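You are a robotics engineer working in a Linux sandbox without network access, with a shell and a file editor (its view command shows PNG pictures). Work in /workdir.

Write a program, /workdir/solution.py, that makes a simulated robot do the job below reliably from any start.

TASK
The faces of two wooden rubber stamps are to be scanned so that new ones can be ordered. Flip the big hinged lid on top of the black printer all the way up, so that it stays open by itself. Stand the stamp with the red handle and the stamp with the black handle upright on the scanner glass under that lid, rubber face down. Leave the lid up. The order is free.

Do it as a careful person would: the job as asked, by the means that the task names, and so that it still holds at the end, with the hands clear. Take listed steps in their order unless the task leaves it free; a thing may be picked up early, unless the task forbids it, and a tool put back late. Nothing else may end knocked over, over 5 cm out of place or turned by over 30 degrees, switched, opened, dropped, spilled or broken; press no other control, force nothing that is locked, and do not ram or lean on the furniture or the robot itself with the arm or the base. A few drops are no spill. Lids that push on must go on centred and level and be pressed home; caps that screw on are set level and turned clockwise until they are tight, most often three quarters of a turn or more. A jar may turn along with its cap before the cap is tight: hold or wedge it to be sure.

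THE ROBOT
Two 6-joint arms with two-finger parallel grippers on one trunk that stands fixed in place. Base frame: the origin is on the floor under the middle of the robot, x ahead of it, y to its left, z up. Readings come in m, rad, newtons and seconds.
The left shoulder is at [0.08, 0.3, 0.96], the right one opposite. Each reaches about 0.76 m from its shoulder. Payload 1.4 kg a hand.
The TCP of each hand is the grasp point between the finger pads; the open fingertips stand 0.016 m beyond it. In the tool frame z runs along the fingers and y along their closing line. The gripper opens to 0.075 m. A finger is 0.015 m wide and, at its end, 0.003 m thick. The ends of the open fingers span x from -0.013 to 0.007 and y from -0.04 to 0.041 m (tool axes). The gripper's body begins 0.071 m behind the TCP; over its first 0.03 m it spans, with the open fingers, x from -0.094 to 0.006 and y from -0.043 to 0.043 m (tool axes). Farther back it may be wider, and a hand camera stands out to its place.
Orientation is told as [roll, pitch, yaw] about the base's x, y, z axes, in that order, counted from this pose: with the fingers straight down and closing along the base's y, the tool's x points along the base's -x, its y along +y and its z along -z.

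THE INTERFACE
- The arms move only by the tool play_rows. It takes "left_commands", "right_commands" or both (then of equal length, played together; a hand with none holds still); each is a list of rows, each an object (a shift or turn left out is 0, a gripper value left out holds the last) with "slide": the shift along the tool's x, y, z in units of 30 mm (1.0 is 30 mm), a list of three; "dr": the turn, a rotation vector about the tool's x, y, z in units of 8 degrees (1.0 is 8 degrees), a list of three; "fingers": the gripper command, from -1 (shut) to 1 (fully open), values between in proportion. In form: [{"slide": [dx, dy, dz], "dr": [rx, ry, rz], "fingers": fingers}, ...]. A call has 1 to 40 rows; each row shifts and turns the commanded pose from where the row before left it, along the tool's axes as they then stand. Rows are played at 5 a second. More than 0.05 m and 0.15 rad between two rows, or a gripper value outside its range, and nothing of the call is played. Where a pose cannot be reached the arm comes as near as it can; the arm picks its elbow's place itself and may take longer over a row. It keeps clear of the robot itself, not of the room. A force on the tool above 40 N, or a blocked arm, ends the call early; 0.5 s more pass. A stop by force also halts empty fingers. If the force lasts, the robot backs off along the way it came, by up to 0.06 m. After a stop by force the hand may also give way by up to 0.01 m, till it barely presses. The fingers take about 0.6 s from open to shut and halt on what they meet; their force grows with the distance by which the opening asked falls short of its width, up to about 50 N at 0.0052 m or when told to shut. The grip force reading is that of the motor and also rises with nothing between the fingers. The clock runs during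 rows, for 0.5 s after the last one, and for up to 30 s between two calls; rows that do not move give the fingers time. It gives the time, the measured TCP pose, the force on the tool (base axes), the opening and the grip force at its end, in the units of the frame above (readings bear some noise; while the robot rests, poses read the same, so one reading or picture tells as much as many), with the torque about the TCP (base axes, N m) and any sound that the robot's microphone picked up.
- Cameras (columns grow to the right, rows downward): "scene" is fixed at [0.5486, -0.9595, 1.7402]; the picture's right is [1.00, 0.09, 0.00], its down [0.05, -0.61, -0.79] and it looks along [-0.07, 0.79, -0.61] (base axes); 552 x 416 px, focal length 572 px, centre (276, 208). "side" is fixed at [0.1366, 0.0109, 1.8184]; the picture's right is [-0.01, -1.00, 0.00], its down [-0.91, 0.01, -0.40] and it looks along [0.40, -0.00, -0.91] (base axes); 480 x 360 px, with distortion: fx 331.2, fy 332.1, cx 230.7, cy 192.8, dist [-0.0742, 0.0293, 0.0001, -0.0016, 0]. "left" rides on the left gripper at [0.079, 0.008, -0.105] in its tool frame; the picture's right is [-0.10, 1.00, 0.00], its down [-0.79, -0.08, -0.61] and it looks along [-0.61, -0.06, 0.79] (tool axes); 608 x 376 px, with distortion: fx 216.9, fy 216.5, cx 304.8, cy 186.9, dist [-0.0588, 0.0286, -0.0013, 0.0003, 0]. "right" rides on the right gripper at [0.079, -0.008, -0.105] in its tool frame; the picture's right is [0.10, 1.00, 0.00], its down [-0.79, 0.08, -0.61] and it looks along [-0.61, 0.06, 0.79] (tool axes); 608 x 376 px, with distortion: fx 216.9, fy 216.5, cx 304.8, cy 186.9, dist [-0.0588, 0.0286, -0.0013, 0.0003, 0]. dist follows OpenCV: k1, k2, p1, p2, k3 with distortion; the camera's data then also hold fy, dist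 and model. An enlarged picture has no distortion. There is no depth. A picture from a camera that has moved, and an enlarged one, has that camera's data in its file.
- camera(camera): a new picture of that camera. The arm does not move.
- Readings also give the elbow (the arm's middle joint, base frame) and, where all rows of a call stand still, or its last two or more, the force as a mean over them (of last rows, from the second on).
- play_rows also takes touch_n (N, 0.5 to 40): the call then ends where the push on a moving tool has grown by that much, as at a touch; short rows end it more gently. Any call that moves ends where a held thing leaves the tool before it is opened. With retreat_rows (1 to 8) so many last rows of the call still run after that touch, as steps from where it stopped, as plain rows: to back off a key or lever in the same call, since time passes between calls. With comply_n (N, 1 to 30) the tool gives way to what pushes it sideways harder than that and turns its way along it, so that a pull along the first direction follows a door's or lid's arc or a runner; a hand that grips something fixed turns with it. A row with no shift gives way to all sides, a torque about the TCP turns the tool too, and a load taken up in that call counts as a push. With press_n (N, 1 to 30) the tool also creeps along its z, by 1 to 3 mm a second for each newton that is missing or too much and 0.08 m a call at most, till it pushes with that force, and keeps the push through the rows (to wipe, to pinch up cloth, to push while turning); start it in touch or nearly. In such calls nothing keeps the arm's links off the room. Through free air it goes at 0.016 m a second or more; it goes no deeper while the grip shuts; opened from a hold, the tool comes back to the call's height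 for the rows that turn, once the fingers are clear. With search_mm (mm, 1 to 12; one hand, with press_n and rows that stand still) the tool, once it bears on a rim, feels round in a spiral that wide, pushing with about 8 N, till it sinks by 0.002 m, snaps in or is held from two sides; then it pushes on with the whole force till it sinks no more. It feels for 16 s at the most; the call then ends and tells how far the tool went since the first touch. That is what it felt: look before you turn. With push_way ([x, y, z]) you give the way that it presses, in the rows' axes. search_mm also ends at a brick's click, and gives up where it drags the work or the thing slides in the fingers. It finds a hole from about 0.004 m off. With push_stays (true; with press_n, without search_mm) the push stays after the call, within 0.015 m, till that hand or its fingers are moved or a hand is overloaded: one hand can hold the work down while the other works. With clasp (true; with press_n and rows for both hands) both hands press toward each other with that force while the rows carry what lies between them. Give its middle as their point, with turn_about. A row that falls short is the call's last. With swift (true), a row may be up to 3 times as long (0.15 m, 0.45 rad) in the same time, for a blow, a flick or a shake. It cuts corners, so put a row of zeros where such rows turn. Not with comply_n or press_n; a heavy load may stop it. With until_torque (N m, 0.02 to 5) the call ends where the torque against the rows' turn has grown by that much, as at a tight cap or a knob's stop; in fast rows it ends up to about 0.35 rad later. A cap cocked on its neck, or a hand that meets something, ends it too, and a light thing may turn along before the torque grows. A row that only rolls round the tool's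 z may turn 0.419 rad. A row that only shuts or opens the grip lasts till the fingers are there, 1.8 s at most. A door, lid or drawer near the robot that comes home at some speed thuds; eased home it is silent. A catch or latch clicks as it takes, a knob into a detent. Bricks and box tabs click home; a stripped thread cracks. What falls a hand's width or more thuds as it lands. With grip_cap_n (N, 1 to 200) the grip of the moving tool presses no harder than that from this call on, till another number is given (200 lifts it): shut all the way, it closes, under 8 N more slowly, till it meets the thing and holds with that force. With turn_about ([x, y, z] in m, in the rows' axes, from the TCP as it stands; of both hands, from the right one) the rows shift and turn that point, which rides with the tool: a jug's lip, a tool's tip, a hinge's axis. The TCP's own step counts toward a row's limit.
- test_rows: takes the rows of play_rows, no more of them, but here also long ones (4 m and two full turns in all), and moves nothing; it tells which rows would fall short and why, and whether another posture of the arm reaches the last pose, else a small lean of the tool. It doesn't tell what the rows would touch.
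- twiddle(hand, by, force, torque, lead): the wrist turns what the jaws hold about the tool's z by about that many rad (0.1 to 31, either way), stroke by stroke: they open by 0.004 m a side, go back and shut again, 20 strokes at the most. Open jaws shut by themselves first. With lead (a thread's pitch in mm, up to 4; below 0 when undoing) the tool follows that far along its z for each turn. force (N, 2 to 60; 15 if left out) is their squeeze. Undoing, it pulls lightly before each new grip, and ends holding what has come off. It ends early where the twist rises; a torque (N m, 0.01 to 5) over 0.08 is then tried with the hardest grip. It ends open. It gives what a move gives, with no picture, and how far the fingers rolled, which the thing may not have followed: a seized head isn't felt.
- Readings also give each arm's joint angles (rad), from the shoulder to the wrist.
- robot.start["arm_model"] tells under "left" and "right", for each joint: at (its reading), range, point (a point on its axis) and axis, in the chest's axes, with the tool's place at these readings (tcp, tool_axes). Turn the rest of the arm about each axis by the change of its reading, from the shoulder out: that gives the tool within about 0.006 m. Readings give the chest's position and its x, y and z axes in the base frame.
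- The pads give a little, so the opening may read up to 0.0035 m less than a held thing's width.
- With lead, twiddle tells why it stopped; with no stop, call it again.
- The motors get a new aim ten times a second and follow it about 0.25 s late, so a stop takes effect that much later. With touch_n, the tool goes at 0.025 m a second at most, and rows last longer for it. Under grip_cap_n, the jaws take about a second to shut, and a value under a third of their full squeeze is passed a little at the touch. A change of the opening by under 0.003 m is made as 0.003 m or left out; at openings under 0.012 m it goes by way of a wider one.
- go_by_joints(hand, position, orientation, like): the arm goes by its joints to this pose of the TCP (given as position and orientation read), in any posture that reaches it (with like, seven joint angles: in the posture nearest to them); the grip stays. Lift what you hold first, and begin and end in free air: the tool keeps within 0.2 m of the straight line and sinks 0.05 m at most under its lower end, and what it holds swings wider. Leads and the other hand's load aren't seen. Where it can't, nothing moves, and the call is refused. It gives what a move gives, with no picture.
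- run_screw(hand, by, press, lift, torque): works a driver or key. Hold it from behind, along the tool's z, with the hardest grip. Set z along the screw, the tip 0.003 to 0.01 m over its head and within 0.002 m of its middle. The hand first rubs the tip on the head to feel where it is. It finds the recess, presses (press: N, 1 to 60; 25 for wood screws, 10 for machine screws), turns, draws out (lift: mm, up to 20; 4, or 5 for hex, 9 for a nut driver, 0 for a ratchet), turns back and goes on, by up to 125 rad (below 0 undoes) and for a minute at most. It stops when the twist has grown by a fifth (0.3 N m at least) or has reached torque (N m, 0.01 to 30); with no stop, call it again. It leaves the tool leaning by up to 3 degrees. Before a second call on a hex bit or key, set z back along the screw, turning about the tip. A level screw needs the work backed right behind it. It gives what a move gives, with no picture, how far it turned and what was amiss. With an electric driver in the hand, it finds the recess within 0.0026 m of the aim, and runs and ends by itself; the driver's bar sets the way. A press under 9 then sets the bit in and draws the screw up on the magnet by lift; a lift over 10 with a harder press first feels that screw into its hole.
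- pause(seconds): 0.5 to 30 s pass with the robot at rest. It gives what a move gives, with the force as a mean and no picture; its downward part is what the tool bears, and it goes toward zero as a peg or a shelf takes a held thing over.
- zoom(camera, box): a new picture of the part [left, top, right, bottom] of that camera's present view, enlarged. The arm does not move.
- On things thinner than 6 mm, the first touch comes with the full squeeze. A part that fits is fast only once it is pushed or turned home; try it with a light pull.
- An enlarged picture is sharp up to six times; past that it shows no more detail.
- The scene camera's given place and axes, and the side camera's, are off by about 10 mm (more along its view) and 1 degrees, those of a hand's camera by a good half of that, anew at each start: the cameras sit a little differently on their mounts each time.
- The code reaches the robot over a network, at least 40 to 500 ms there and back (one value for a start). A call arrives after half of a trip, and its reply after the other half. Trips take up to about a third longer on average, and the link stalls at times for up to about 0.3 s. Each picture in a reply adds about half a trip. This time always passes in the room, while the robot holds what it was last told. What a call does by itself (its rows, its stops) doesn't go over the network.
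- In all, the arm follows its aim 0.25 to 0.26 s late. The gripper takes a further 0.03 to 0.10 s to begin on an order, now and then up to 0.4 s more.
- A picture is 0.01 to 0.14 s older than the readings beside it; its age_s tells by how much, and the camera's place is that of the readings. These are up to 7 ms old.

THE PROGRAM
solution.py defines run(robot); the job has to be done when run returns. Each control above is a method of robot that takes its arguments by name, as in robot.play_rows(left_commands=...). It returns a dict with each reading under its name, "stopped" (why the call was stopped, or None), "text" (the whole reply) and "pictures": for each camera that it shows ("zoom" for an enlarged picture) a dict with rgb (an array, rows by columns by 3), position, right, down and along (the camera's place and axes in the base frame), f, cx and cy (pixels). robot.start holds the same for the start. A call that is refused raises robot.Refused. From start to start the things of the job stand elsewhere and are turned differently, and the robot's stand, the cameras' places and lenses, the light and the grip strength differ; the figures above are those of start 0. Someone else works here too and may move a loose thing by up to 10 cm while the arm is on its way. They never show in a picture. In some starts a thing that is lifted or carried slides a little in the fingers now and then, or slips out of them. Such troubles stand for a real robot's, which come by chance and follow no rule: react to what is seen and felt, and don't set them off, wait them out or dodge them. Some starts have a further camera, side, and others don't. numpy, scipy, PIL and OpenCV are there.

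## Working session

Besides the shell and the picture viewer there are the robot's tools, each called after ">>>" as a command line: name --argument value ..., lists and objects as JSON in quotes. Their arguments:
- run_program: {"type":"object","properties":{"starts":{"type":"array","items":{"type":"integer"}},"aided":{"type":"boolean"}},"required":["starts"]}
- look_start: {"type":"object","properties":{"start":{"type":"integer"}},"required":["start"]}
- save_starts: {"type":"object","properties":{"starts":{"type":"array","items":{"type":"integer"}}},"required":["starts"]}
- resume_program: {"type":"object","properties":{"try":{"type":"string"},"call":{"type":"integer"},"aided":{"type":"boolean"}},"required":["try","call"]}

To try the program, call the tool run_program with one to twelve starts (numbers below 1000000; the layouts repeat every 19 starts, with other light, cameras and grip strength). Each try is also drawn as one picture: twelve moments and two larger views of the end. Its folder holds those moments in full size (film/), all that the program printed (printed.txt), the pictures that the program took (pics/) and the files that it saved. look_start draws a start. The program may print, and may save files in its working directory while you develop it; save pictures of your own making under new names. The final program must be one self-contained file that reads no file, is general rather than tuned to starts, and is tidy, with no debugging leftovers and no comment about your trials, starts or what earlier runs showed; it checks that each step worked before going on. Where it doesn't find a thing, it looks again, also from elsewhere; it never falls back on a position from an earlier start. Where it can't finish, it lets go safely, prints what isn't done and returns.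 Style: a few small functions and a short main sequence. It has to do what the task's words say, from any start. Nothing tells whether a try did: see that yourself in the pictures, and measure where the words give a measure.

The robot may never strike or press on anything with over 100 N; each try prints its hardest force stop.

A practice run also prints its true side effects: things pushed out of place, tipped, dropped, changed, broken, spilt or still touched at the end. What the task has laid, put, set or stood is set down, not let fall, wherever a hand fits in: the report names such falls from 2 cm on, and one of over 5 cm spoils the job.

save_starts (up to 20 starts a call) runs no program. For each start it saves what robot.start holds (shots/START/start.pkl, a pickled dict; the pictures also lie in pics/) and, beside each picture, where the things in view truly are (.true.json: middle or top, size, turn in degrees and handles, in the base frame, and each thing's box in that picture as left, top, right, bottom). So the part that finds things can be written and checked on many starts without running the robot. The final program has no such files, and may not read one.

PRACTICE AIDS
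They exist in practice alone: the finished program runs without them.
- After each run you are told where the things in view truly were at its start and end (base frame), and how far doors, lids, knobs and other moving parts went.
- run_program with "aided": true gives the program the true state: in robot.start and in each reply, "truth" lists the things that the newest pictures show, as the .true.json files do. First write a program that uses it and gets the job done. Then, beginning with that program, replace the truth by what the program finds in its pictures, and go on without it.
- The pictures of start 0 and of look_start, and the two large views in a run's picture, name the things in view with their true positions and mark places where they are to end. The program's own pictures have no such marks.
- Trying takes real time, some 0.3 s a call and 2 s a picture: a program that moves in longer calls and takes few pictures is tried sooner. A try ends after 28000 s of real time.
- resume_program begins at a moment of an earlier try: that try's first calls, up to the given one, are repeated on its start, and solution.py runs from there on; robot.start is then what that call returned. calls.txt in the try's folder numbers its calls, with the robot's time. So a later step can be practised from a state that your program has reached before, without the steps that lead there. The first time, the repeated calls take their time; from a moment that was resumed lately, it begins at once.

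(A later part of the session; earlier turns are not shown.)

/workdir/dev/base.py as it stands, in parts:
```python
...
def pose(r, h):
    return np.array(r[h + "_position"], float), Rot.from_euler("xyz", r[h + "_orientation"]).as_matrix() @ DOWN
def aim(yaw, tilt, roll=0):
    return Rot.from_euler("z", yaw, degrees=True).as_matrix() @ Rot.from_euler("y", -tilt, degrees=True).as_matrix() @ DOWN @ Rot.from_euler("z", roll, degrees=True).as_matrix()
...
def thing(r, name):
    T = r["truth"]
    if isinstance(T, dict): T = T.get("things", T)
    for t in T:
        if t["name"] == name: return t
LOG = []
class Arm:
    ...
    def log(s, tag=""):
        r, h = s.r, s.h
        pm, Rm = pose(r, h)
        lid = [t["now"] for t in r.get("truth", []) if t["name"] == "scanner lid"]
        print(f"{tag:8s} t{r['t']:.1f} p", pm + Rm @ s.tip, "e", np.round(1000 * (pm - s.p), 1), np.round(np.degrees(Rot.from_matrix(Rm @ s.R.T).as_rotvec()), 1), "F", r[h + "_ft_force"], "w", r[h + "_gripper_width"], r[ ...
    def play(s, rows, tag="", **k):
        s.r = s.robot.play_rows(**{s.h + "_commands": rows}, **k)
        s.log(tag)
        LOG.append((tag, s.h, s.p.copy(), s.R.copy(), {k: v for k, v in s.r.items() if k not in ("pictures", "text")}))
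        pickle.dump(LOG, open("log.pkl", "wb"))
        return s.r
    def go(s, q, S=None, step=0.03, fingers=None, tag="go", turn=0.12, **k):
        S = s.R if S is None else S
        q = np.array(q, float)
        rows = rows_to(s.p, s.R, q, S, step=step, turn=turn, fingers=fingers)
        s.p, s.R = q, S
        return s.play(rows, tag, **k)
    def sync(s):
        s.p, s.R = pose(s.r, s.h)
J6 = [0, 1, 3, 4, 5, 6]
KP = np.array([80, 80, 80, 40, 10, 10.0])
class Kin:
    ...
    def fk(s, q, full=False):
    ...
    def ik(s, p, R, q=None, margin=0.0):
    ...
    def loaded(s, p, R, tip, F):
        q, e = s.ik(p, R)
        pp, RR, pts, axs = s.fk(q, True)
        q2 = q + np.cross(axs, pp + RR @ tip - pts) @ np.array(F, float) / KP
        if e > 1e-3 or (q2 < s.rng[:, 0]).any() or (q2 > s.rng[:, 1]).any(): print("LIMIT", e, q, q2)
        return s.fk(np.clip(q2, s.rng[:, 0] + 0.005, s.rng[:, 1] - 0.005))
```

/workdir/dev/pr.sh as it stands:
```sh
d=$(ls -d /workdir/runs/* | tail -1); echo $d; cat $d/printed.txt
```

```bash
cd /workdir; sed -n 7,10p runs/009_start0/calls.txt; cat dev/base.py > solution.py; cat >> solution.py <<'E'
def run(robot):
    r = robot.start
    S0 = pickle.load(open('/workdir/shots/0/start.pkl','rb'))
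    L = pickle.load(open('/workdir/runs/009_start0/log.pkl','rb'))
    h = np.array([0.541, -0.072, 0.855]); piv = np.array([0.789, -0.102, 0.862])
    A = Arm(robot, "right"); K = Kin(S0, "right")
    A.p, A.R = L[7][2], L[7][3]
    S = aim(0, 75, 90)
    w = 0.06
    A.tip = tip = np.array([-0.003, -(w / 2 + 0.0015), 0.016])
    y = h[1] - 0.03
    def at(): p, R = pose(A.r, "right"); return p + R @ tip
    def to(t, F=(0, 0, 0), S=S, **k): A.go(*K.loaded(np.array(t) - S @ tip, S, tip, F), **k)
    for F in [(6,0,-4),(6,0,-7),(6,0,-9),(6,0,-10),(7,0,-10),(10,0,-5),(11,0,0)]:
        to(at(), F, step=0.006, tag=f"D{F}")
    robot.zoom(camera="right", box=[204, 120, 404, 250])
    z0 = at()[2]
    for up in [4, 7, 9, 11, 13, 15, 17]:
        to(at(), (max(10, up), 0, up), step=0.006, tag=f"F{up}")
        if at()[2] > z0 + 0.012: break
    robot.zoom(camera="right", box=[204, 120, 404, 250])
    def arc(a, rho=0.22):
        a = np.radians(a)
        return [piv[0] - rho * np.cos(a) - 0.014 * np.sin(a), y, piv[2] + rho * np.sin(a) - 0.014 * np.cos(a)]
    for a in [20, 30, 40, 50, 60, 70, 76, 82, 88, 91]:
        to(arc(a), (3 * np.sin(np.radians(a)), 0, 3 * np.cos(np.radians(a))), S=aim(0, 75 + 15 * a / 90, 90), step=0.012, tag=f"a{a}")
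    robot.zoom(camera="scene", box=[260, 100, 520, 360])
    to(arc(70), S=aim(0, 90, 90), step=0.012)
    to(arc(88) - np.array([0.25, 0.1, 0.05]), S=aim(0, 60, 0))
    robot.camera(camera="right")
    robot.camera(camera="scene")
    robot.camera(camera="side")
E
```

```text
7 14.3 s play_rows
8 16.1 s play_rows
9 17.6 s play_rows
10 19.0 s play_rows
```

>>> resume_program --try "runs/009_start0" --call 8 --aided true

```text
start 0: the program ran to its end; ended at 63 s after 32 calls; force stops 3, the hardest at 40 N; side effects: printer lid was not taken as far as it goes; picture: runs/010_start0/film.png
truly, at the start (base frame, m): scanner lid middle [0.664, -0.07, 0.855], turned to -0.0 degrees (shut 0.0, open 88.0); paid stamp middle [0.396, 0.277, 0.754], turned -145.0 degrees; scanner glass top [0.663, -0.07, 0.842], turned -90.0 degrees; true copy stamp middle [0.481, 0.225, 0.754], turned -118.0 degrees; printer power key middle [0.561, -0.254, 0.864], slid to -0.0 (shut 0.0, open 0.002); printer copy key middle [0.587, -0.254, 0.864], slid to -0.0 (shut 0.0, open 0.002); printer test page key middle [0.613, -0.254, 0.864], slid to -0.0 (shut 0.0, open 0.002); handwritten note middle [0.545, -0.404, 0.75], its own corners [[0.452, -0.452, 0.75], [0.626, -0.471, 0.75], [0.638, -0.356, 0.75], [0.464, -0.338, 0.75]], 100% lying open; printer head cleaning key middle [0.639, -0.254, 0.864], slid to -0.0 (shut 0.0, open 0.002); printer output flap middle [0.535, -0.102, 0.787], turned to 0.0 degrees (shut 0.0, open 88.0); paper slip middle [0.424, -0.095, 0.72], its own corners [[0.415, -0.145, 0.72], [0.474, -0.08, 0.72], [0.434, -0.044, 0.72], [0.375, -0.109, 0.72]], 100% lying open; usb lead middle [0.544, -0.543, 0.768]; paper cassette middle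 [0.609, -0.102, 0.734], slid to 0.0 (shut 0.0, open 0.165); wad of copy paper middle [0.623, -0.102, 0.733], turned -90.0 degrees; printer plug middle [0.711, -0.421, 0.784], turned 12.0 degrees; printer cord middle [0.73, -0.338, 0.763]
truly, at the end (base frame, m): scanner lid middle [0.672, -0.068, 0.855], turned to -0.0 degrees (shut 0.0, open 88.0); paid stamp middle [0.396, 0.277, 0.754], turned -145.0 degrees; scanner glass top [0.671, -0.069, 0.842], turned -91.0 degrees; true copy stamp middle [0.481, 0.225, 0.754], turned -118.0 degrees; printer power key middle [0.567, -0.251, 0.864], slid to -0.0 (shut 0.0, open 0.002); printer copy key middle [0.593, -0.252, 0.864], slid to -0.0 (shut 0.0, open 0.002); printer test page key middle [0.619, -0.252, 0.864], slid to -0.0 (shut 0.0, open 0.002); printer output flap middle [0.543, -0.099, 0.787], turned to 0.0 degrees (shut 0.0, open 88.0); printer head cleaning key middle [0.645, -0.252, 0.864], slid to -0.0 (shut 0.0, open 0.002); paper slip middle [0.424, -0.095, 0.72], its own corners [[0.415, -0.145, 0.72], [0.474, -0.08, 0.72], [0.434, -0.044, 0.72], [0.375, -0.109, 0.72]], 100% lying open; document folder middle [0.72, 0.24, 0.726], turned 3.0 degrees; paper cassette middle [0.617, -0.1, 0.734], slid to 0.0 (shut 0.0, open 0.165); wad of copy paper middle [0.631, -0.1, 0.733], turned -91.0 degrees; handwritten note middle [0.545, -0.404, 0.75], its own corners [[0.452, -0.452, 0.75], [0.626, -0.471, 0.75], [0.638, -0.356, 0.75], [0.464, -0.338, 0.75]], 100% lying open; printer middle [0.689, -0.101, 0.794], turned -91.0 degrees
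truly, parts that move: scanner lid turns from 0 (shut) to 88 (open) degrees: -0 at the start, -0 to 0.1 on the way, -0 at the end; printer power key slides from 0 (shut) to 2 (open) mm: -0 at the start, -0 to -0 on the way, -0 at the end; printer copy key slides from 0 (shut) to 2 (open) mm: -0 at the start, -0 to -0 on the way, -0 at the end; printer test page key slides from 0 (shut) to 2 (open) mm: -0 at the start, -0 to -0 on the way, -0 at the end; printer head cleaning key slides from 0 (shut) to 2 (open) mm: -0 at the start, -0 to -0 on the way, -0 at the end; printer output flap turns from 0 (shut) to 88 (open) degrees: 0 at the start, 0 to 0 on the way, 0 at the end; paper cassette slides from 0 (shut) to 165 (open) mm: 0 at the start, 0 to 0 on the way, 0 at the end; ink port flap turns from 0 (shut) to 100 (open) degrees: -0 at the start, -0 to -0 on the way, -0 at the end
.4, -1.6] w 0.0596  [-0.0]
F11      t35.4 p [ 0.5379 -0.1358  0.8129] e [-33.9   9.5 -92.8] [-7.4 14.9  4.6] F [-4.4, -2.1, -4.1] w 0.0596  [-0.0]
F13      t37.1 p [ 0.5385 -0.1365  0.8137] e [ -38.3   12.  -112.1] [-9.2 18.5  5.3] F [-10.0, -3.9, 1.3] w 0.0598  [-0.0]
F15      t38.7 p [ 0.5396 -0.1377  0.8153] e [ -40.9   14.5 -129.5] [-10.5  21.4   5.8] F [-10.8, -2.8, -5.9] w 0.0599  [-0.0]
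F17      t40.4 p [ 0.5406 -0.1253  0.8209] e [ -43.4   30.5 -144.1] [-10.9  23.7   8.7] F [-15.9, -2.5, -1.6] w 0.0599  [-0.0]
a20      t42.7 p [ 0.5389 -0.0857  0.8421] e [ -36.2   19.4 -103.7] [-7.1 16.2  6.4] F [-7.4, -1.9, 0.4] w 0.0598  [-0.0]
a30      t44.4 p [ 0.5402 -0.0809  0.844 ] e [ -45.1   27.3 -137.6] [-9.8 21.4  8.2] F [-11.8, -1.8, -3.5] w 0.0599  [-0.0]
a40      t46.1 p [ 0.546  -0.0796  0.8473] e [ -55.1   31.6 -166.2] [-12.4  27.1   9.1] F [-15.0, -1.2, 2.8] w 0.0601  [0.0]
a50      t47.5 p [ 0.5528 -0.0779  0.8472] e [ -70.1   36.1 -193. ] [-14.9  32.2  10.4] F [-28.4, -6.7, 1.6] w 0.0607  [0.1]
a60      t48.9 p [ 0.5455 -0.0774  0.8425] e [-103.4   39.  -218.7] [-17.   38.5  12.5] F [2.4, 2.6, 0.1] w 0.0596 stopped in row 3 (right hand): the force on the tool passed its limit at 40 N (the readings are from after the stop); the commanded pose is now the measured one [-0.0]
a70      t50.3 p [ 0.5496 -0.0764  0.8421] e [-130.4   42.6 -233.3] [-19.6  42.9  13.5] F [-25.5, -8.5, 15.2] w 0.0599  [0.0]
a76      t51.6 p [ 0.5422 -0.078   0.8399] e [-157.8   42.4 -240.8] [-21.2  46.2  14.7] F [1.1, -0.2, 1.2] w 0.0596 stopped in row 2 (right hand): the force on the tool passed its limit at 40 N (the readings are from after the stop); the commanded pose is now the measured one [-0.0]
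a82      t52.8 p [ 0.5475 -0.0761  0.8412] e [-174.4   45.  -241.6] [-21.9  47.2  15.3] F [-19.1, -7.7, 10.7] w 0.0598  [-0.0]
a88      t54.2 p [ 0.5482 -0.0762  0.84  ] e [-195.5   45.7 -242.5] [-23.   49.7  16.6] F [-20.8, -7.1, 21.3] w 0.0601  [-0.0]
a91      t55.4 p [ 0.5388 -0.0784  0.8383] e [-215.3   44.3 -243.6] [-24.1  52.5  17.4] F [-0.1, 1.5, 1.9] w 0.0596 stopped in row 1 (right hand): the force on the tool passed its limit at 40 N (the readings are from after the stop); the commanded pose is now the measured one [-0.0]
go       t58.1 p [ 0.4893 -0.0836  0.8895] e [-184.7   31.2 -175.9] [-23.3  50.2  16.8] F [6.7, 2.4, -0.6] w 0.0596  [-0.0]
go       t61.7 p [ 0.3979 -0.1965  1.0314] e [-120.4    4.1    4. ] [-18.5  49.4  13.4] F [0.0, -1.6, -0.4] w 0.0596  [-0.0]
```

```bash
cd /workdir; sh dev/pr.sh | head -11; cat > dev/fitk.py <<'E'
import sys; sys.path.insert(0,'/workdir/dev')
from base import *
S0=pickle.load(open('/workdir/shots/0/start.pkl','rb')); K=Kin(S0,'right')
X=[];Y=[]
for f in ['008_start0','009_start0','010_start0']:
    L=pickle.load(open(f'/workdir/runs/{f}/log.pkl','rb'))
    for tag,h,p,R,r in L:
        if h!='right' : continue
        if r['stopped']: break
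        q=np.array(r['right_joint angles'])[J6]
        qc,e=K.ik(p,R,q)
        pp,RR,pts,axs=K.fk(q,True)
        tau=np.cross(axs,pp-pts)@np.array(r['right_ft_force'])+axs@np.array(r['right_ft_torque'])
        if e<1e-3: X.append(qc-q);Y.append(-tau)
        if f[1:3]=='10' or (f[1:3]=='09' and tag[0] in 'Fit'): print(f[:3],tag.ljust(14),np.round(np.degrees(qc-q),1),np.round(-tau,2),np.round(q,2), round(e,4))
X=np.array(X);Y=np.array(Y)
for j in range(6):
    k=(X[:,j]@Y[:,j])/(X[:,j]@X[:,j]); print(j,k,np.std(Y[:,j]-k*X[:,j]))
E
python3 dev/fitk.py
```

```text
/workdir/runs/010_start0
D(6, 0, -4) t17.6 p [ 0.5394 -0.1068  0.849 ] e [-2.7  6.6  5.6] [ 0.9 -0.9  1.3] F [-2.6, 0.8, 2.4] w 0.0599  [-0.0]
D(6, 0, -7) t19.4 p [ 0.5378 -0.1146  0.8364] e [ 2.8  7.3 14.8] [ 1.6 -2.4  1. ] F [0.6, 0.7, 1.9] w 0.0599  [-0.0]
D(6, 0, -9) t21.2 p [ 0.5286 -0.1297  0.8067] e [2.  2.6 8. ] [ 0.4 -1.  -0. ] F [0.4, 0.7, 2.4] w 0.0601  [-0.0]
D(6, 0, -10) t23.5 p [ 0.5299 -0.1324  0.8031] e [11.9 13.2 34.8] [ 3.3 -6.2  1. ] F [1.6, 2.7, 7.2] w 0.0599  [-0.0]
D(7, 0, -10) t24.5 p [ 0.5306 -0.1331  0.8028] e [ 8.9 15.9 35.4] [ 3.5 -6.1  1.8] F [-2.1, 1.2, 5.9] w 0.0599  [-0.0]
D(10, 0, -5) t26.8 p [ 0.5345 -0.1383  0.8046] e [-6.1 10.5  2.9] [ 0.7 -0.6  2.7] F [-6.2, -0.5, 0.2] w 0.0599  [-0.0]
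D(11, 0, 0) t29.0 p [ 0.5357 -0.1388  0.8057] e [-20.1  13.1 -28.6] [-2.   4.8  3.9] F [-12.0, 0.2, -0.1] w 0.0603  [-0.0]
F4       t31.1 p [ 0.5363 -0.1387  0.807 ] e [-25.2  10.4 -48.7] [-4.   8.4  4.1] F [-11.5, -0.4, -4.2] w 0.0605  [-0.0]
F7       t32.6 p [ 0.5345 -0.1367  0.8057] e [-31.3  11.3 -69. ] [-5.8 11.5  4.9] F [-0.3, 0.1, 0.0] w 0.0596 stopped in row 2 (right hand): the held thing left the tool; the commanded pose is now the measured one [-0.0]
F9       t33.8 p [ 0.5365 -0.1359  0.811 ] e [-30.8   9.1 -74. ] [-6.3 12.   4.2] F [-0.6, -1.4, -1.6] w 0.0596  [-0.0]
009 top            [ 0.1  1.7 -0.4  2.9 -0.1  0.2] [ 0.5   2.18  0.13  0.76 -0.29 -0.06] [ 0.44  0.65  2.25 -1.12  2.    1.69] 0.0
009 in             [-0.2  0.5 -0.6  0.7 -0.4 -0.1] [-0.34  0.8  -0.31  0.33 -0.02 -0.1 ] [ 0.47  0.6   2.34 -1.09  2.03  1.7 ] 0.0
009 in             [-0.4  0.9 -1.5  1.  -0.5 -0.2] [-0.25  1.47 -1.23  0.39 -0.18 -0.09] [ 0.47  0.6   2.34 -1.09  2.02  1.7 ] 0.0001
009 in             [-0.7  1.3 -2.3  1.4 -0.8 -0.2] [-1.21  1.8  -3.01  0.2  -0.   -0.07] [ 0.47  0.6   2.34 -1.08  2.02  1.7 ] 0.0
009 in             [-1.   1.7 -3.1  1.7 -0.9 -0.3] [-0.98  2.25 -3.67  0.25 -0.15 -0.09] [ 0.47  0.6   2.34 -1.08  2.02  1.7 ] 0.0
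009 in             [-1.2  2.  -4.   2.1 -1.2 -0.4] [-1.56  1.94 -5.6  -0.22 -0.1  -0.  ] [ 0.47  0.6   2.33 -1.08  2.02  1.7 ] 0.0
009 F0             [-1.2 -0.4 -2.1 -0.9  2.   0.4] [-1.59 -1.65 -3.48 -1.22  0.37  0.15] [ 0.47  0.6   2.33 -1.07  2.03  1.7 ] 0.0
009 F3             [-1.4 -1.2 -2.4 -3.3  2.1  0.9] [-1.95 -0.89 -2.53 -0.83  0.47  0.12] [ 0.47  0.58  2.33 -1.04  2.03  1.7 ] 0.0
009 F5             [-1.4 -1.8 -2.8 -4.5  2.3  1.3] [-1.35 -2.73 -4.08 -1.64  0.31  0.24] [ 0.46  0.58  2.33 -1.03  2.03  1.7 ] 0.0
009 F7             [-1.4 -2.2 -3.  -6.2  2.5  1.6] [-1.72 -3.57 -4.6  -2.05  0.5   0.31] [ 0.46  0.57  2.32 -1.01  2.02  1.71] 0.0001
009 F9             [-1.5 -2.7 -3.6 -7.9  2.9  2.1] [-1.74 -4.52 -5.3  -2.5   0.5   0.39] [ 0.46  0.56  2.32 -0.99  2.02  1.71] 0.0
009 F11            [-1.7 -2.8 -4.3 -9.9  4.1  2.3] [-2.67 -4.07 -6.25 -2.61  0.69  0.36] [ 0.46  0.55  2.31 -0.97  2.01  1.71] 0.0
009 F13            [-0.1 -1.6 -0.3 -1.2  1.3  0.8] [ 0.72 -0.88 -0.63 -0.52 -0.15  0.19] [ 0.43  0.5   2.22 -1.12  2.08  1.75] 0.0
010 D(6, 0, -4)    [-0.5  0.5 -0.4  1.   0.9 -0.2] [-0.84  1.02  0.23  0.42  0.18 -0.08] [ 0.46  0.6   2.34 -1.07  2.03  1.7 ] 0.0
010 D(6, 0, -7)    [-0.4  0.7  0.2  1.9  0.8 -0.1] [-0.3   1.14  1.03  0.64  0.17 -0.2 ] [ 0.45  0.63  2.35 -1.09  2.02  1.68] 0.0
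010 D(6, 0, -9)    [-0.3  0.8  0.2 -0.  -0.3 -0.1] [-0.19  1.13  0.86  0.51  0.01 -0.07] [ 0.43  0.68  2.37 -1.11  2.02  1.66] 0.0001
010 D(6, 0, -10)   [-0.8  1.4  1.   4.4  0.4 -0.5] [-0.91  3.68  2.81  1.83  0.27 -0.33] [ 0.41  0.78  2.4  -1.34  1.98  1.66] 0.0
010 D(7, 0, -10)   [-1.   1.8  0.5  4.4  1.  -0.6] [-0.87  2.62  1.24  1.33  0.23 -0.26] [ 0.4   0.79  2.4  -1.36  1.96  1.66] 0.0
010 D(10, 0, -5)   [-0.7  0.1 -0.9  1.7  2.2  0.1] [-0.88 -0.61 -1.75 -0.3   0.29  0.02] [ 0.39  0.79  2.39 -1.35  1.96  1.67] 0.0
010 D(11, 0, 0)    [-1.3 -1.1 -2.3 -1.6  2.5  0.8] [-2.03 -1.52 -3.6  -0.87  0.56  0.13] [ 0.38  0.77  2.39 -1.31  1.94  1.67] 0.0
010 F4             [-1.2 -1.7 -3.  -3.9  2.8  1.4] [-1.65 -3.39 -4.71 -1.8   0.44  0.3 ] [ 0.37  0.76  2.39 -1.29  1.93  1.67] 0.0
0 68.57252803821982 0.33558193928127034
1 74.02052536055943 0.7525116436192695
2 79.26239820588101 0.6845983454026257
3 16.2088378982693 0.49321438821443364
4 9.273924767393604 0.12637159680200952
5 10.140713789400222 0.08079154544522861
```

```bash
cd /workdir; sed -i 's/KP = np.array(\[80, 80, 80, 40, 10, 10.0\])/KP = np.array([80, 80, 80, 20, 10, 10.0])/' dev/base.py; python3 - <<'E'
s=open('/workdir/dev/base.py').read()
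s=s.replace('''        s.log(tag)
        LOG''','''        s.log(tag)
        if s.r["stopped"]: s.sync()
        LOG''')
s=s.replace('''r["stopped"] or ""''','''(r["stopped"] or "")[:70]''')
open('/workdir/dev/base.py','w').write(s)
E
cat dev/base.py > solution.py; cat >> solution.py <<'E'
def run(robot):
    r = robot.start
    h = np.array(thing(r, "scanner lid")["handles"][0])
    piv = np.array(thing(r, "scanner lid")["pivot"])
    A = Arm(robot, "right"); K = Kin(r, "right")
    S = aim(0, 75, 90)
    w = 0.06
    A.tip = tip = np.array([-0.003, -(w / 2 + 0.0015), 0.016])
    y = float(np.clip(-0.3 + np.sqrt(max(0, 0.53 ** 2 - (h[0] - 0.06) ** 2)), h[1] - 0.11, h[1] + 0.11))
    def at(): p, R = pose(A.r, "right"); return p + R @ tip
    def to(t, F=(0, 0, 0), S=S, **k): A.go(*K.loaded(np.array(t) - S @ tip, S, tip, F), **k)
    A.go([0.42, -0.22, 0.93], aim(0, 50, 45), fingers=2 * w / 0.075 - 1)
    to([h[0] + 0.02, y, 0.89])
    to([h[0] + 0.02, y, 0.84], step=0.006, tag="top")
    top = at()[2]
    to([h[0] + 0.02, y, 0.89], step=0.015)
    to([h[0] - 0.03, y, 0.88], step=0.015)
    to([h[0] - 0.025, y, top - 0.032], step=0.015)
    for k in range(8):
        t = np.array([h[0] - 0.008 + 0.004 * k, y, top - 0.032])
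        to(t, step=0.003, tag="in")
        if t[0] - at()[0] > 0.005: break
    for up in [0, 5, 8, 10, 12, 14, 16, 18, 20]:
        t = at(); t[1] = y
        to(t, (10, 0, up), step=0.006, tag=f"F{up}")
        if at()[2] > top: break
    robot.zoom(camera="right", box=[204, 120, 404, 250])
    if at()[2] < top: return
    def arc(a, rho=0.22):
        a = np.radians(a)
        return [piv[0] - rho * np.cos(a) - 0.014 * np.sin(a), y, piv[2] + rho * np.sin(a) - 0.014 * np.cos(a)]
    for a in [25, 40, 50, 60, 70, 76, 82, 88, 91]:
        to(arc(a), (3 * np.sin(np.radians(a)), 0, 3 * np.cos(np.radians(a))), S=aim(0, 75 + 15 * a / 90, 90), step=0.012, tag=f"a{a}")
        if np.linalg.norm(at() - arc(a)) > 0.05: break
    robot.camera(camera="scene")
    to(arc(88) - np.array([0.06, 0, 0.0]), S=aim(0, 90, 90), step=0.012)
    to(arc(88) - np.array([0.25, 0.1, 0.05]), S=aim(0, 60, 0))
    robot.camera(camera="right")
    robot.camera(camera="scene")
E
```

```text
(no output)
```

>>> run_program --starts '[0,8]' --aided true

```text
start 0: the program ran to its end; ended at 43 s after 25 calls; force stops 0; side effects: printer lid was not taken as far as it goes; picture: runs/011_start0/film.png
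truly, at the start (base frame, m): scanner lid middle [0.664, -0.07, 0.855], turned to -0.0 degrees (shut 0.0, open 88.0); paid stamp middle [0.396, 0.277, 0.754], turned -145.0 degrees; scanner glass top [0.663, -0.07, 0.842], turned -90.0 degrees; true copy stamp middle [0.481, 0.225, 0.754], turned -118.0 degrees; printer power key middle [0.561, -0.254, 0.864], slid to -0.0 (shut 0.0, open 0.002); printer copy key middle [0.587, -0.254, 0.864], slid to -0.0 (shut 0.0, open 0.002); printer test page key middle [0.613, -0.254, 0.864], slid to -0.0 (shut 0.0, open 0.002); handwritten note middle [0.545, -0.404, 0.75], its own corners [[0.452, -0.452, 0.75], [0.626, -0.471, 0.75], [0.638, -0.356, 0.75], [0.464, -0.338, 0.75]], 100% lying open; printer head cleaning key middle [0.639, -0.254, 0.864], slid to -0.0 (shut 0.0, open 0.002); printer output flap middle [0.535, -0.102, 0.787], turned to 0.0 degrees (shut 0.0, open 88.0); paper slip middle [0.424, -0.095, 0.72], its own corners [[0.415, -0.145, 0.72], [0.474, -0.08, 0.72], [0.434, -0.044, 0.72], [0.375, -0.109, 0.72]], 100% lying open; usb lead middle [0.544, -0.543, 0.768]; paper cassette middle [0.609, -0.102, 0.734], slid to 0.0 (shut 0.0, open 0.165); wad of copy paper middle [0.623, -0.102, 0.733], turned -90.0 degrees; printer plug middle [0.711, -0.421, 0.784], turned 12.0 degrees; printer cord middle [0.73, -0.338, 0.763]
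truly, at the end (base frame, m): scanner lid middle [0.734, -0.069, 0.974], turned to 66.8 degrees (shut 0.0, open 88.0); paid stamp middle [0.396, 0.277, 0.754], turned -145.0 degrees; scanner glass top [0.664, -0.07, 0.842], turned -90.0 degrees; true copy stamp middle [0.481, 0.225, 0.754], turned -118.0 degrees; printer power key middle [0.561, -0.254, 0.864], slid to -0.0 (shut 0.0, open 0.002); printer copy key middle [0.587, -0.254, 0.864], slid to -0.0 (shut 0.0, open 0.002); printer test page key middle [0.613, -0.254, 0.864], slid to -0.0 (shut 0.0, open 0.002); printer head cleaning key middle [0.639, -0.254, 0.864], slid to -0.0 (shut 0.0, open 0.002); printer output flap middle [0.536, -0.102, 0.787], turned to 0.0 degrees (shut 0.0, open 88.0); printer middle [0.682, -0.102, 0.794], turned -90.0 degrees; paper cassette middle [0.61, -0.102, 0.734], slid to 0.0 (shut 0.0, open 0.165); wad of copy paper middle [0.624, -0.102, 0.733], turned -90.0 degrees; paper slip middle [0.424, -0.095, 0.72], its own corners [[0.415, -0.145, 0.72], [0.474, -0.08, 0.72], [0.434, -0.044, 0.72], [0.375, -0.109, 0.72]], 100% lying open; ink port flap middle [0.791, -0.252, 0.871], turned to -0.0 degrees (shut 0.0, open 100.0); document folder middle [0.72, 0.24, 0.726], turned 3.0 degrees; handwritten note middle [0.545, -0.404, 0.75], its own corners [[0.452, -0.452, 0.75], [0.626, -0.471, 0.75], [0.638, -0.356, 0.75], [0.464, -0.338, 0.75]], 100% lying open
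truly, parts that move: scanner lid turns from 0 (shut) to 88 (open) degrees: -0 at the start, -0 to 66.8 on the way, 66.8 at the end; printer power key slides from 0 (shut) to 2 (open) mm: -0 at the start, -0 to -0 on the way, -0 at the end; printer copy key slides from 0 (shut) to 2 (open) mm: -0 at the start, -0 to -0 on the way, -0 at the end; printer test page key slides from 0 (shut) to 2 (open) mm: -0 at the start, -0 to -0 on the way, -0 at the end; printer head cleaning key slides from 0 (shut) to 2 (open) mm: -0 at the start, -0 to -0 on the way, -0 at the end; printer output flap turns from 0 (shut) to 88 (open) degrees: 0 at the start, 0 to 0 on the way, 0 at the end; paper cassette slides from 0 (shut) to 165 (open) mm: 0 at the start, 0 to 0 on the way, 0 at the end; ink port flap turns from 0 (shut) to 100 (open) degrees: -0 at the start, -0 to -0 on the way, -0 at the end
go       t2.7 p [ 0.4198 -0.245   0.9031] e [ 0.7 -0.5 -1.2] [-0.1  0.9  0.4] F [3.3, -0.1, -0.1] w 0.0599  [-0.0]
go       t5.1 p [ 0.558  -0.0804  0.8901] e [-2.7 -2.8  0.1] [-0.4  0.5 -0. ] F [-4.6, -3.3, 3.4] w 0.0599  [-0.0]
top      t7.8 p [ 0.5667 -0.0753  0.8658] e [ 3.5  1.1 25.3] [ 1.8 -3.6 -0.2] F [-3.9, -2.9, 4.8] w 0.0598  [-0.0]
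go       t9.4 p [ 0.5594 -0.0794  0.8818] e [-1.2 -1.7 -8.2] [-0.5  0.7 -0.2] F [0.4, -1.2, -2.7] w 0.0599  [-0.0]
go       t11.1 p [ 0.5114 -0.0776  0.8728] e [ 0.9  0.3 -7.2] [-0.8  0.9  0.2] F [4.5, 1.4, -1.7] w 0.0599  [-0.0]
go       t12.7 p [ 0.5131 -0.0786  0.8332] e [-2.7 -0.9 -0.6] [-0.5  0.4 -0. ] F [-2.6, -1.8, 3.0] w 0.0599  [-0.0]
in       t14.7 p [ 0.5311 -0.0766  0.8375] e [-2.2  0.6  3.6] [ 0.3 -0.5 -0.1] F [-3.3, -1.4, 2.4] w 0.0599  [-0.0]
in       t16.0 p [ 0.5351 -0.0766  0.8384] e [-2.2  0.6  4.5] [ 0.4 -0.5 -0.1] F [-3.4, -0.9, 1.9] w 0.0599  [-0.0]
in       t17.2 p [ 0.538  -0.0766  0.8379] e [-3.3  0.6  4. ] [ 0.4 -0.5 -0.1] F [-3.9, -0.3, 2.3] w 0.0599  [-0.0]
in       t18.5 p [ 0.5383 -0.0766  0.8376] e [-6.9  0.6  3.7] [ 0.3 -0.4 -0.1] F [-11.6, -3.3, 5.3] w 0.0599  [-0.0]
F0       t20.7 p [ 0.5396 -0.0786  0.8394] e [-18.8  14.  -28.2] [-2.3  4.4  4.1] F [-10.1, -0.4, -1.3] w 0.0601  [-0.0]
F5       t22.9 p [ 0.5402 -0.0786  0.8411] e [-26.6  11.6 -67.1] [-6.7 10.6  4.7] F [-10.1, 0.0, -2.7] w 0.0605  [-0.0]
F8       t24.8 p [ 0.5406 -0.0785  0.8426] e [-29.5  11.2 -91.1] [-9.5 14.5  4.9] F [-10.3, -1.5, -6.6] w 0.0607  [-0.0]
F10      t26.2 p [ 0.5411 -0.0786  0.8433] e [ -30.3   11.2 -107.9] [-11.3  16.9   5.1] F [-10.4, -0.4, -9.3] w 0.0608  [-0.0]
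F12      t27.7 p [ 0.5413 -0.0785  0.8447] e [ -31.1   11.5 -123.1] [-13.2  19.3   5.3] F [-10.4, -1.1, -9.9] w 0.0608  [-0.0]
F14      t29.1 p [ 0.5416 -0.0787  0.8467] e [ -31.    12.  -138.7] [-15.   21.8   5.3] F [-11.1, -2.0, -11.2] w 0.061  [-0.0]
F16      t30.7 p [ 0.5702 -0.075   0.9211] e [ -8.8  12.7 -84.2] [-9.1 12.6  2.7] F [-3.0, 0.3, -8.8] w 0.0605  [18.4]
a25      t32.9 p [ 0.575  -0.0748  0.9243] e [-12.5   4.3 -45.2] [-3.7  6.5  1.8] F [-2.8, 1.2, -5.3] w 0.0603  [19.5]
a40      t34.7 p [ 0.5914 -0.0755  0.9358] e [-19.    7.8 -81.7] [-6.6 12.3  2.6] F [-7.9, 0.5, -9.2] w 0.0605  [23.4]
go       t37.9 p [ 0.6971 -0.0723  1.0422] e [ -6.8   6.4 -37.8] [-2.7  6.2  0.9] F [-10.2, -2.5, -3.0] w 0.0603  [66.7]
go       t41.5 p [ 0.52   -0.1762  1.0297] e [ 2.6  1.2 -1.6] [ 0.3 -0.2 -0. ] F [5.7, 2.1, 2.2] w 0.0599  [66.8]

start 8: the program ran to its end; ended at 34 s after 22 calls; force stops 0; side effects: printer lid is still touched; printer lid was not taken as far as it goes; picture: runs/011_start8/film.png
truly, at the start (base frame, m): scanner lid middle [0.714, -0.12, 0.855], turned to -0.0 degrees (shut 0.0, open 88.0); paid stamp middle [0.433, 0.215, 0.754], turned 44.0 degrees; scanner glass top [0.713, -0.12, 0.842], turned -90.0 degrees; true copy stamp middle [0.533, 0.302, 0.754], turned 100.0 degrees; printer power key middle [0.611, -0.304, 0.864], slid to -0.0 (shut 0.0, open 0.002); paper slip middle [0.474, -0.145, 0.72], its own corners [[0.465, -0.195, 0.72], [0.524, -0.13, 0.72], [0.484, -0.094, 0.72], [0.425, -0.159, 0.72]], 100% lying open; printer copy key middle [0.637, -0.304, 0.864], slid to -0.0 (shut 0.0, open 0.002); printer output flap middle [0.585, -0.152, 0.787], turned to 0.0 degrees (shut 0.0, open 88.0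); printer test page key middle [0.663, -0.304, 0.864], slid to -0.0 (shut 0.0, open 0.002); handwritten note middle [0.595, -0.454, 0.75], its own corners [[0.502, -0.502, 0.75], [0.676, -0.521, 0.75], [0.688, -0.406, 0.75], [0.514, -0.388, 0.75]], 100% lying open; printer head cleaning key middle [0.689, -0.304, 0.864], slid to -0.0 (shut 0.0, open 0.002); paper cassette middle [0.659, -0.152, 0.734], slid to 0.0 (shut 0.0, open 0.165); wad of copy paper middle [0.673, -0.152, 0.733], turned -90.0 degrees; usb lead middle [0.594, -0.593, 0.768]; printer middle [0.731, -0.152, 0.794], turned -90.0 degrees; printer cord middle [0.78, -0.388, 0.763]
truly, at the end (base frame, m): scanner lid middle [0.714, -0.12, 0.855], turned to 0.1 degrees (shut 0.0, open 88.0); paid stamp middle [0.433, 0.215, 0.754], turned 44.0 degrees; scanner glass top [0.713, -0.12, 0.842], turned -90.0 degrees; true copy stamp middle [0.533, 0.302, 0.754], turned 100.0 degrees; printer power key middle [0.612, -0.304, 0.864], slid to -0.0 (shut 0.0, open 0.002); printer copy key middle [0.638, -0.304, 0.864], slid to -0.0 (shut 0.0, open 0.002); printer test page key middle [0.664, -0.304, 0.864], slid to -0.0 (shut 0.0, open 0.002); printer output flap middle [0.586, -0.152, 0.787], turned to 0.0 degrees (shut 0.0, open 88.0); printer head cleaning key middle [0.69, -0.304, 0.864], slid to -0.0 (shut 0.0, open 0.002); paper cassette middle [0.66, -0.152, 0.734], slid to 0.0 (shut 0.0, open 0.165); wad of copy paper middle [0.674, -0.152, 0.733], turned -90.0 degrees; printer middle [0.732, -0.152, 0.794], turned -90.0 degrees; paper slip middle [0.474, -0.145, 0.72], its own corners [[0.465, -0.195, 0.72], [0.524, -0.13, 0.72], [0.484, -0.094, 0.72], [0.425, -0.159, 0.72]], 100% lying open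; handwritten note middle [0.595, -0.454, 0.75], its own corners [[0.502, -0.502, 0.75], [0.676, -0.521, 0.75], [0.688, -0.406, 0.75], [0.514, -0.388, 0.75]], 100% lying open; ink port flap middle [0.842, -0.302, 0.871], turned to -0.0 degrees (shut 0.0, open 100.0); usb lead middle [0.594, -0.593, 0.768]
truly, parts that move: scanner lid turns from 0 (shut) to 88 (open) degrees: -0 at the start, -0 to 0.1 on the way, 0.1 at the end; printer power key slides from 0 (shut) to 2 (open) mm: -0 at the start, -0 to -0 on the way, -0 at the end; printer copy key slides from 0 (shut) to 2 (open) mm: -0 at the start, -0 to -0 on the way, -0 at the end; printer output flap turns from 0 (shut) to 88 (open) degrees: 0 at the start, 0 to 0 on the way, 0 at the end; printer test page key slides from 0 (shut) to 2 (open) mm: -0 at the start, -0 to -0 on the way, -0 at the end; printer head cleaning key slides from 0 (shut) to 2 (open) mm: -0 at the start, -0 to -0 on the way, -0 at the end; paper cassette slides from 0 (shut) to 165 (open) mm: 0 at the start, 0 to 0 on the way, 0 at the end; ink port flap turns from 0 (shut) to 100 (open) degrees: -0 at the start, -0 to -0 on the way, -0 at the end
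go       t2.6 p [ 0.4201 -0.2448  0.904 ] e [ 0.8 -0.3 -0.4] [-0.2  0.4  0.4] F [4.2, 0.2, -1.2] w 0.06  [-0.0]
go       t4.9 p [ 0.6068 -0.2304  0.8893] e [-4.1  1.6 -0.7] [-0.2  0.2  0.7] F [-6.3, 0.4, 3.2] w 0.06  [-0.0]
top      t7.4 p [ 0.6134 -0.2301  0.8541] e [ 1.1  1.8 13.8] [ 0.1 -2.1  0.4] F [-3.5, -0.2, 4.1] w 0.06  [-0.0]
go       t8.9 p [ 0.609  -0.2299  0.8819] e [-1.8  2.1 -8.1] [-0.   0.4  0.3] F [-0.1, -0.1, -2.5] w 0.06  [-0.0]
go       t10.4 p [ 0.5602 -0.2331  0.874 ] e [-0.3 -1.  -6. ] [-0.1  0.7  0.1] F [5.2, -1.7, -4.8] w 0.06  [-0.0]
go       t11.8 p [ 0.564  -0.2326  0.8213] e [-1.8 -0.5 -0.8] [-0.1  0.3  0.1] F [-3.2, -0.3, 4.1] w 0.06  [-0.0]
in       t13.7 p [ 0.5826 -0.2327  0.8268] e [-0.8 -0.7  4.6] [-0.  -0.7 -0. ] F [-2.1, -0.2, 1.4] w 0.06  [-0.0]
in       t14.8 p [ 0.5872 -0.2325  0.8275] e [-0.3 -0.5  5.3] [-0.  -0.8 -0. ] F [-3.5, -0.7, 2.2] w 0.06  [-0.0]
in       t15.8 p [ 0.59   -0.2323  0.8273] e [-1.5 -0.3  5.1] [-0.  -0.8 -0. ] F [-2.5, 0.7, 1.7] w 0.06  [-0.0]
in       t16.9 p [ 0.5944 -0.2323  0.827 ] e [-1.1 -0.3  4.8] [-0.  -0.8 -0. ] F [-4.9, -1.3, 3.4] w 0.06  [-0.0]
in       t18.0 p [ 0.5947 -0.2322  0.8269] e [-4.8 -0.2  4.7] [-0.  -0.8 -0. ] F [-10.1, -0.6, 4.7] w 0.06  [-0.0]
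in       t19.1 p [ 0.5948 -0.2316  0.8267] e [-8.6  0.3  4.5] [ 0.1 -0.7  0.3] F [-16.0, -2.3, 7.1] w 0.0597  [-0.0]
F0       t21.2 p [ 0.5954 -0.2334  0.8283] e [-17.2   8.9 -32.9] [-0.4  5.5  2.9] F [-9.8, -0.9, -2.0] w 0.06  [-0.0]
F5       t23.4 p [ 0.5958 -0.2333  0.8303] e [-24.8   7.9 -73. ] [-2.2 12.6  2.9] F [-11.9, -1.4, -3.8] w 0.0605  [-0.0]
F8       t25.1 p [ 0.5959 -0.2333  0.8321] e [-27.5   7.4 -97.9] [-3.1 17.1  2.8] F [-11.2, -0.6, -8.2] w 0.0605  [-0.0]
F10      t26.6 p [ 0.5964 -0.2335  0.8334] e [ -27.8    6.9 -114.7] [-3.8 20.   2.7] F [-11.1, -1.7, -7.9] w 0.0607  [-0.0]
F12      t28.1 p [ 0.5998 -0.2344  0.8387] e [ -25.5    5.7 -127.6] [-4.3 22.   1.8] F [-8.6, -0.1, -11.5] w 0.061  [0.1]
F14      t29.6 p [ 0.6002 -0.2344  0.8394] e [ -26.7    5.7 -149.7] [-5.  26.1  1.9] F [-9.5, -0.9, -13.4] w 0.061  [0.1]
F16      t30.8 p [ 0.6002 -0.2344  0.8404] e [ -25.8    5.6 -166.3] [-5.8 28.8  1.7] F [-8.5, -1.1, -14.7] w 0.0612  [0.1]
F18      t32.1 p [ 0.6006 -0.2347  0.841 ] e [ -23.6    5.2 -183.4] [-6.4 31.6  1.6] F [-10.9, -0.5, -15.1] w 0.0615  [0.1]
F20      t33.4 p [ 0.6009 -0.2346  0.8417] e [ -21.1    5.2 -200. ] [-7.1 34.7  1.4] F [-12.3, 0.0, -15.7] w 0.0615  [0.1]
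```

```bash
cd /workdir; cat > dev/tau.py <<'E'
import sys; sys.path.insert(0,'/workdir/dev')
from base import *
S0=pickle.load(open('/workdir/shots/0/start.pkl','rb')); KK={h:Kin(S0,h) for h in ['left','right']}
for f in sys.argv[2:]:
    L=pickle.load(open(f'/workdir/runs/{f}/log.pkl','rb'))
    for tag,h,p,R,r in L:
        if tag[0] not in sys.argv[1]: continue
        K=KK[h]
        q=np.array(r[h+'_joint angles'])[J6]
        qc,e=K.ik(p,R,q)
        pp,RR,pts,axs=K.fk(q,True)
        tau=np.cross(axs,pp-pts)@np.array(r[h+'_ft_force'])+axs@np.array(r[h+'_ft_torque'])
        print(f[-7:],tag.ljust(5),'K*dq',np.round((qc-q)*KP,2),'tau',np.round(-tau,2),'q4',np.round(q[3],2),np.round(qc[3],2))
E
python3 dev/tau.py Fa 011_start0 011_start8
```

```text
_start0 F0    K*dq [-2.16 -1.24 -2.9  -0.58  0.46  0.09] tau [-2.06 -1.54 -3.17 -0.98  0.46  0.08] q4 -1.1 -1.12
_start0 F5    K*dq [-2.14 -3.04 -4.38 -2.24  0.5   0.25] tau [-2.32 -2.3  -3.69 -1.4   0.62  0.21] q4 -1.06 -1.18
_start0 F8    K*dq [-2.21 -4.27 -5.27 -3.26  0.54  0.35] tau [-1.7  -4.29 -5.27 -2.35  0.49  0.33] q4 -1.04 -1.2
_start0 F10   K*dq [-2.25 -5.12 -5.79 -3.9   0.56  0.42] tau [-2.18 -5.63 -6.09 -2.97  0.62  0.51] q4 -1.03 -1.22
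_start0 F12   K*dq [-2.3  -5.72 -6.47 -4.59  0.58  0.52] tau [-1.81 -5.96 -6.43 -3.15  0.48  0.54] q4 -1.01 -1.24
_start0 F14   K*dq [-2.33 -6.34 -6.99 -5.29  0.61  0.58] tau [-1.7  -6.78 -7.31 -3.62  0.54  0.67] q4 -1.0 -1.26
_start0 F16   K*dq [-1.56 -4.64 -3.64 -2.93  0.26  0.36] tau [-0.96 -4.93 -4.19 -2.45  0.34  0.59] q4 -1.13 -1.28
_start0 a25   K*dq [-0.81 -2.06 -3.01 -1.27  0.2   0.1 ] tau [-1.19 -2.81 -2.63 -1.34  0.36  0.11] q4 -0.76 -0.82
_start0 a40   K*dq [-1.49 -3.24 -4.46 -2.78  0.25  0.17] tau [-1.98 -5.02 -5.55 -2.66  0.52  0.35] q4 -0.55 -0.69
_start8 F0    K*dq [-0.35 -1.59 -3.37 -0.65  0.47  0.11] tau [-0.29 -2.14 -3.7  -1.22  0.34  0.21] q4 -1.16 -1.19
_start8 F5    K*dq [-0.36 -3.3  -4.86 -2.33  0.41  0.28] tau [-0.14 -3.19 -4.89 -1.74  0.29  0.33] q4 -1.13 -1.25
_start8 F8    K*dq [-0.37 -4.44 -5.74 -3.38  0.38  0.39] tau [-0.56 -5.4  -6.23 -2.79  0.4   0.54] q4 -1.11 -1.28
_start8 F10   K*dq [-0.37 -5.41 -6.23 -4.02  0.37  0.47] tau [ 0.03 -5.29 -6.19 -2.78  0.2   0.58] q4 -1.09 -1.29
_start8 F12   K*dq [-0.38 -6.22 -6.35 -4.53  0.23  0.49] tau [-0.64 -6.87 -6.65 -3.43  0.34  0.67] q4 -1.09 -1.31
_start8 F14   K*dq [-0.43 -6.83 -7.36 -5.53  0.23  0.56] tau [-0.21 -7.9  -7.64 -3.93  0.16  0.72] q4 -1.03 -1.31
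_start8 F16   K*dq [-0.44 -7.64 -8.03 -6.11  0.22  0.66] tau [-0.08 -8.39 -7.73 -4.07  0.11  0.79] q4 -1.02 -1.33
_start8 F18   K*dq [-0.44 -8.49 -8.57 -6.78  0.2   0.74] tau [-0.53 -8.78 -8.57 -4.33  0.26  0.87] q4 -1.01 -1.35
_start8 F20   K*dq [-0.45 -9.25 -9.01 -7.51  0.19  0.82] tau [-0.92 -9.29 -9.29 -4.65  0.42  0.91] q4 -1.0 -1.37
```

```bash
cd /workdir; sed -i 's/KP = np.array(\[80, 80, 80, 20, 10, 10.0\])/KP = np.array([80, 80, 80, 10, 10, 10.0])/' dev/base.py; cat > dev/cap.py <<'E'
import sys; sys.path.insert(0,'/workdir/dev')
from base import *
S0=pickle.load(open('/workdir/shots/0/start.pkl','rb')); KK={h:Kin(S0,h) for h in ['left','right']}
tip=np.array([-0.003,-0.0315,0.016])
for hand,sg in [('right',1),('left',-1)]:
  K=KK[hand]
  for hx,hy in [(0.491,-0.07),(0.541,-0.12),(0.591,-0.12),(0.591,-0.02)]:
    for dy in ([-0.1,0,0.11] if hand=='right' else [0.11,0]):
      out=[]
      for tilt,yaw in [(75,0),(65,0),(75,-20*sg),(65,-20*sg),(75,-35*sg)]:
        best=None
        for roll in [90,-90]:
          S=aim(yaw,tilt,roll); tp=tip*[1,np.sign(roll),1]
          q,e=K.ik(np.array([hx,hy+dy,0.845])-S@tp,S)
          if e>1e-3: continue
          pp,RR,pts,axs=K.fk(q,True); Jt=np.cross(axs,pp+RR@tp-pts)
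          fm=0
          for f in range(0,45):
            q2=q+Jt@[8,0,f]/KP
            if (q2<K.rng[:,0]).any() or (q2>K.rng[:,1]).any(): break
            fm=f
          t=(fm,roll,round(abs(Jt[3]@[8,0,20]),1))
          if best is None or t>best: best=t
        out.append(str(best).replace('np.float64',''))
      print(hand,hx,hy,dy,out)
E
python3 dev/cap.py
```

```text
right 0.491 -0.07 -0.1 ['(15, -90, (4.5))', '(39, -90, (4.4))', '(44, -90, (3.1))', '(44, -90, (3.1))', '(31, -90, (2.0))']
right 0.491 -0.07 0 ['(35, -90, (3.7))', '(44, -90, (3.7))', '(44, -90, (2.3))', '(44, -90, (2.3))', '(15, -90, (0.9))']
right 0.491 -0.07 0.11 ['(44, -90, (3.1))', '(44, -90, (3.0))', '(24, -90, (1.5))', '(32, -90, (1.5))', 'None']
right 0.541 -0.12 -0.1 ['(14, -90, (5.0))', '(34, -90, (4.9))', '(36, -90, (3.8))', '(44, -90, (3.8))', '(44, -90, (2.8))']
right 0.541 -0.12 0 ['(27, -90, (4.3))', '(44, -90, (4.3))', '(44, -90, (3.0))', '(44, -90, (3.0))', '(29, -90, (1.9))']
right 0.541 -0.12 0.11 ['(44, -90, (3.7))', '(44, -90, (3.6))', '(43, -90, (2.3))', '(44, -90, (2.3))', '(15, -90, (0.9))']
right 0.591 -0.12 -0.1 ['(19, -90, (5.1))', '(38, -90, (5.0))', '(40, -90, (4.0))', '(44, -90, (4.0))', '(44, -90, (3.0))']
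right 0.591 -0.12 0 ['(30, -90, (4.5))', '(44, -90, (4.5))', '(44, -90, (3.3))', '(44, -90, (3.3))', '(38, -90, (2.2))']
right 0.591 -0.12 0.11 ['(44, -90, (3.9))', '(44, 90, (5.2))', '(44, -90, (2.6))', '(44, -90, (2.6))', 'None']
right 0.591 -0.02 -0.1 ['(30, -90, (4.5))', '(44, -90, (4.5))', '(44, -90, (3.3))', '(44, -90, (3.3))', '(38, -90, (2.2))']
right 0.591 -0.02 0 ['(44, -90, (4.0))', '(44, 90, (5.3))', '(44, -90, (2.7))', '(44, -90, (2.6))', 'None']
right 0.591 -0.02 0.11 ['(44, -90, (3.5))', '(44, -90, (3.4))', 'None', 'None', 'None']
left 0.491 -0.07 0.11 ['(43, 90, (3.5))', '(44, 90, (3.5))', '(37, 90, (2.1))', '(41, 90, (2.1))', '(13, 90, (0.6))']
left 0.491 -0.07 0 ['(44, 90, (2.9))', '(44, 90, (2.9))', '(21, 90, (1.3))', '(30, 90, (1.3))', 'None']
left 0.541 -0.12 0.11 ['(44, 90, (3.6))', '(44, 90, (3.5))', '(39, 90, (2.2))', '(42, 90, (2.1))', 'None']
left 0.541 -0.12 0 ['(44, 90, (3.0))', '(44, 90, (3.0))', 'None', 'None', 'None']
left 0.591 -0.12 0.11 ['(44, 90, (3.8))', '(44, 90, (3.8))', '(44, 90, (2.5))', '(44, 90, (2.5))', 'None']
left 0.591 -0.12 0 ['(44, 90, (3.3))', '(20, -90, (4.8))', 'None', 'None', 'None']
left 0.591 -0.02 0.11 ['(35, 90, (4.4))', '(44, 90, (4.3))', '(44, 90, (3.1))', '(44, 90, (3.1))', '(32, 90, (2.0))']
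left 0.591 -0.02 0 ['(44, 90, (3.8))', '(44, 90, (3.7))', '(44, 90, (2.4))', '(44, 90, (2.4))', 'None']
```

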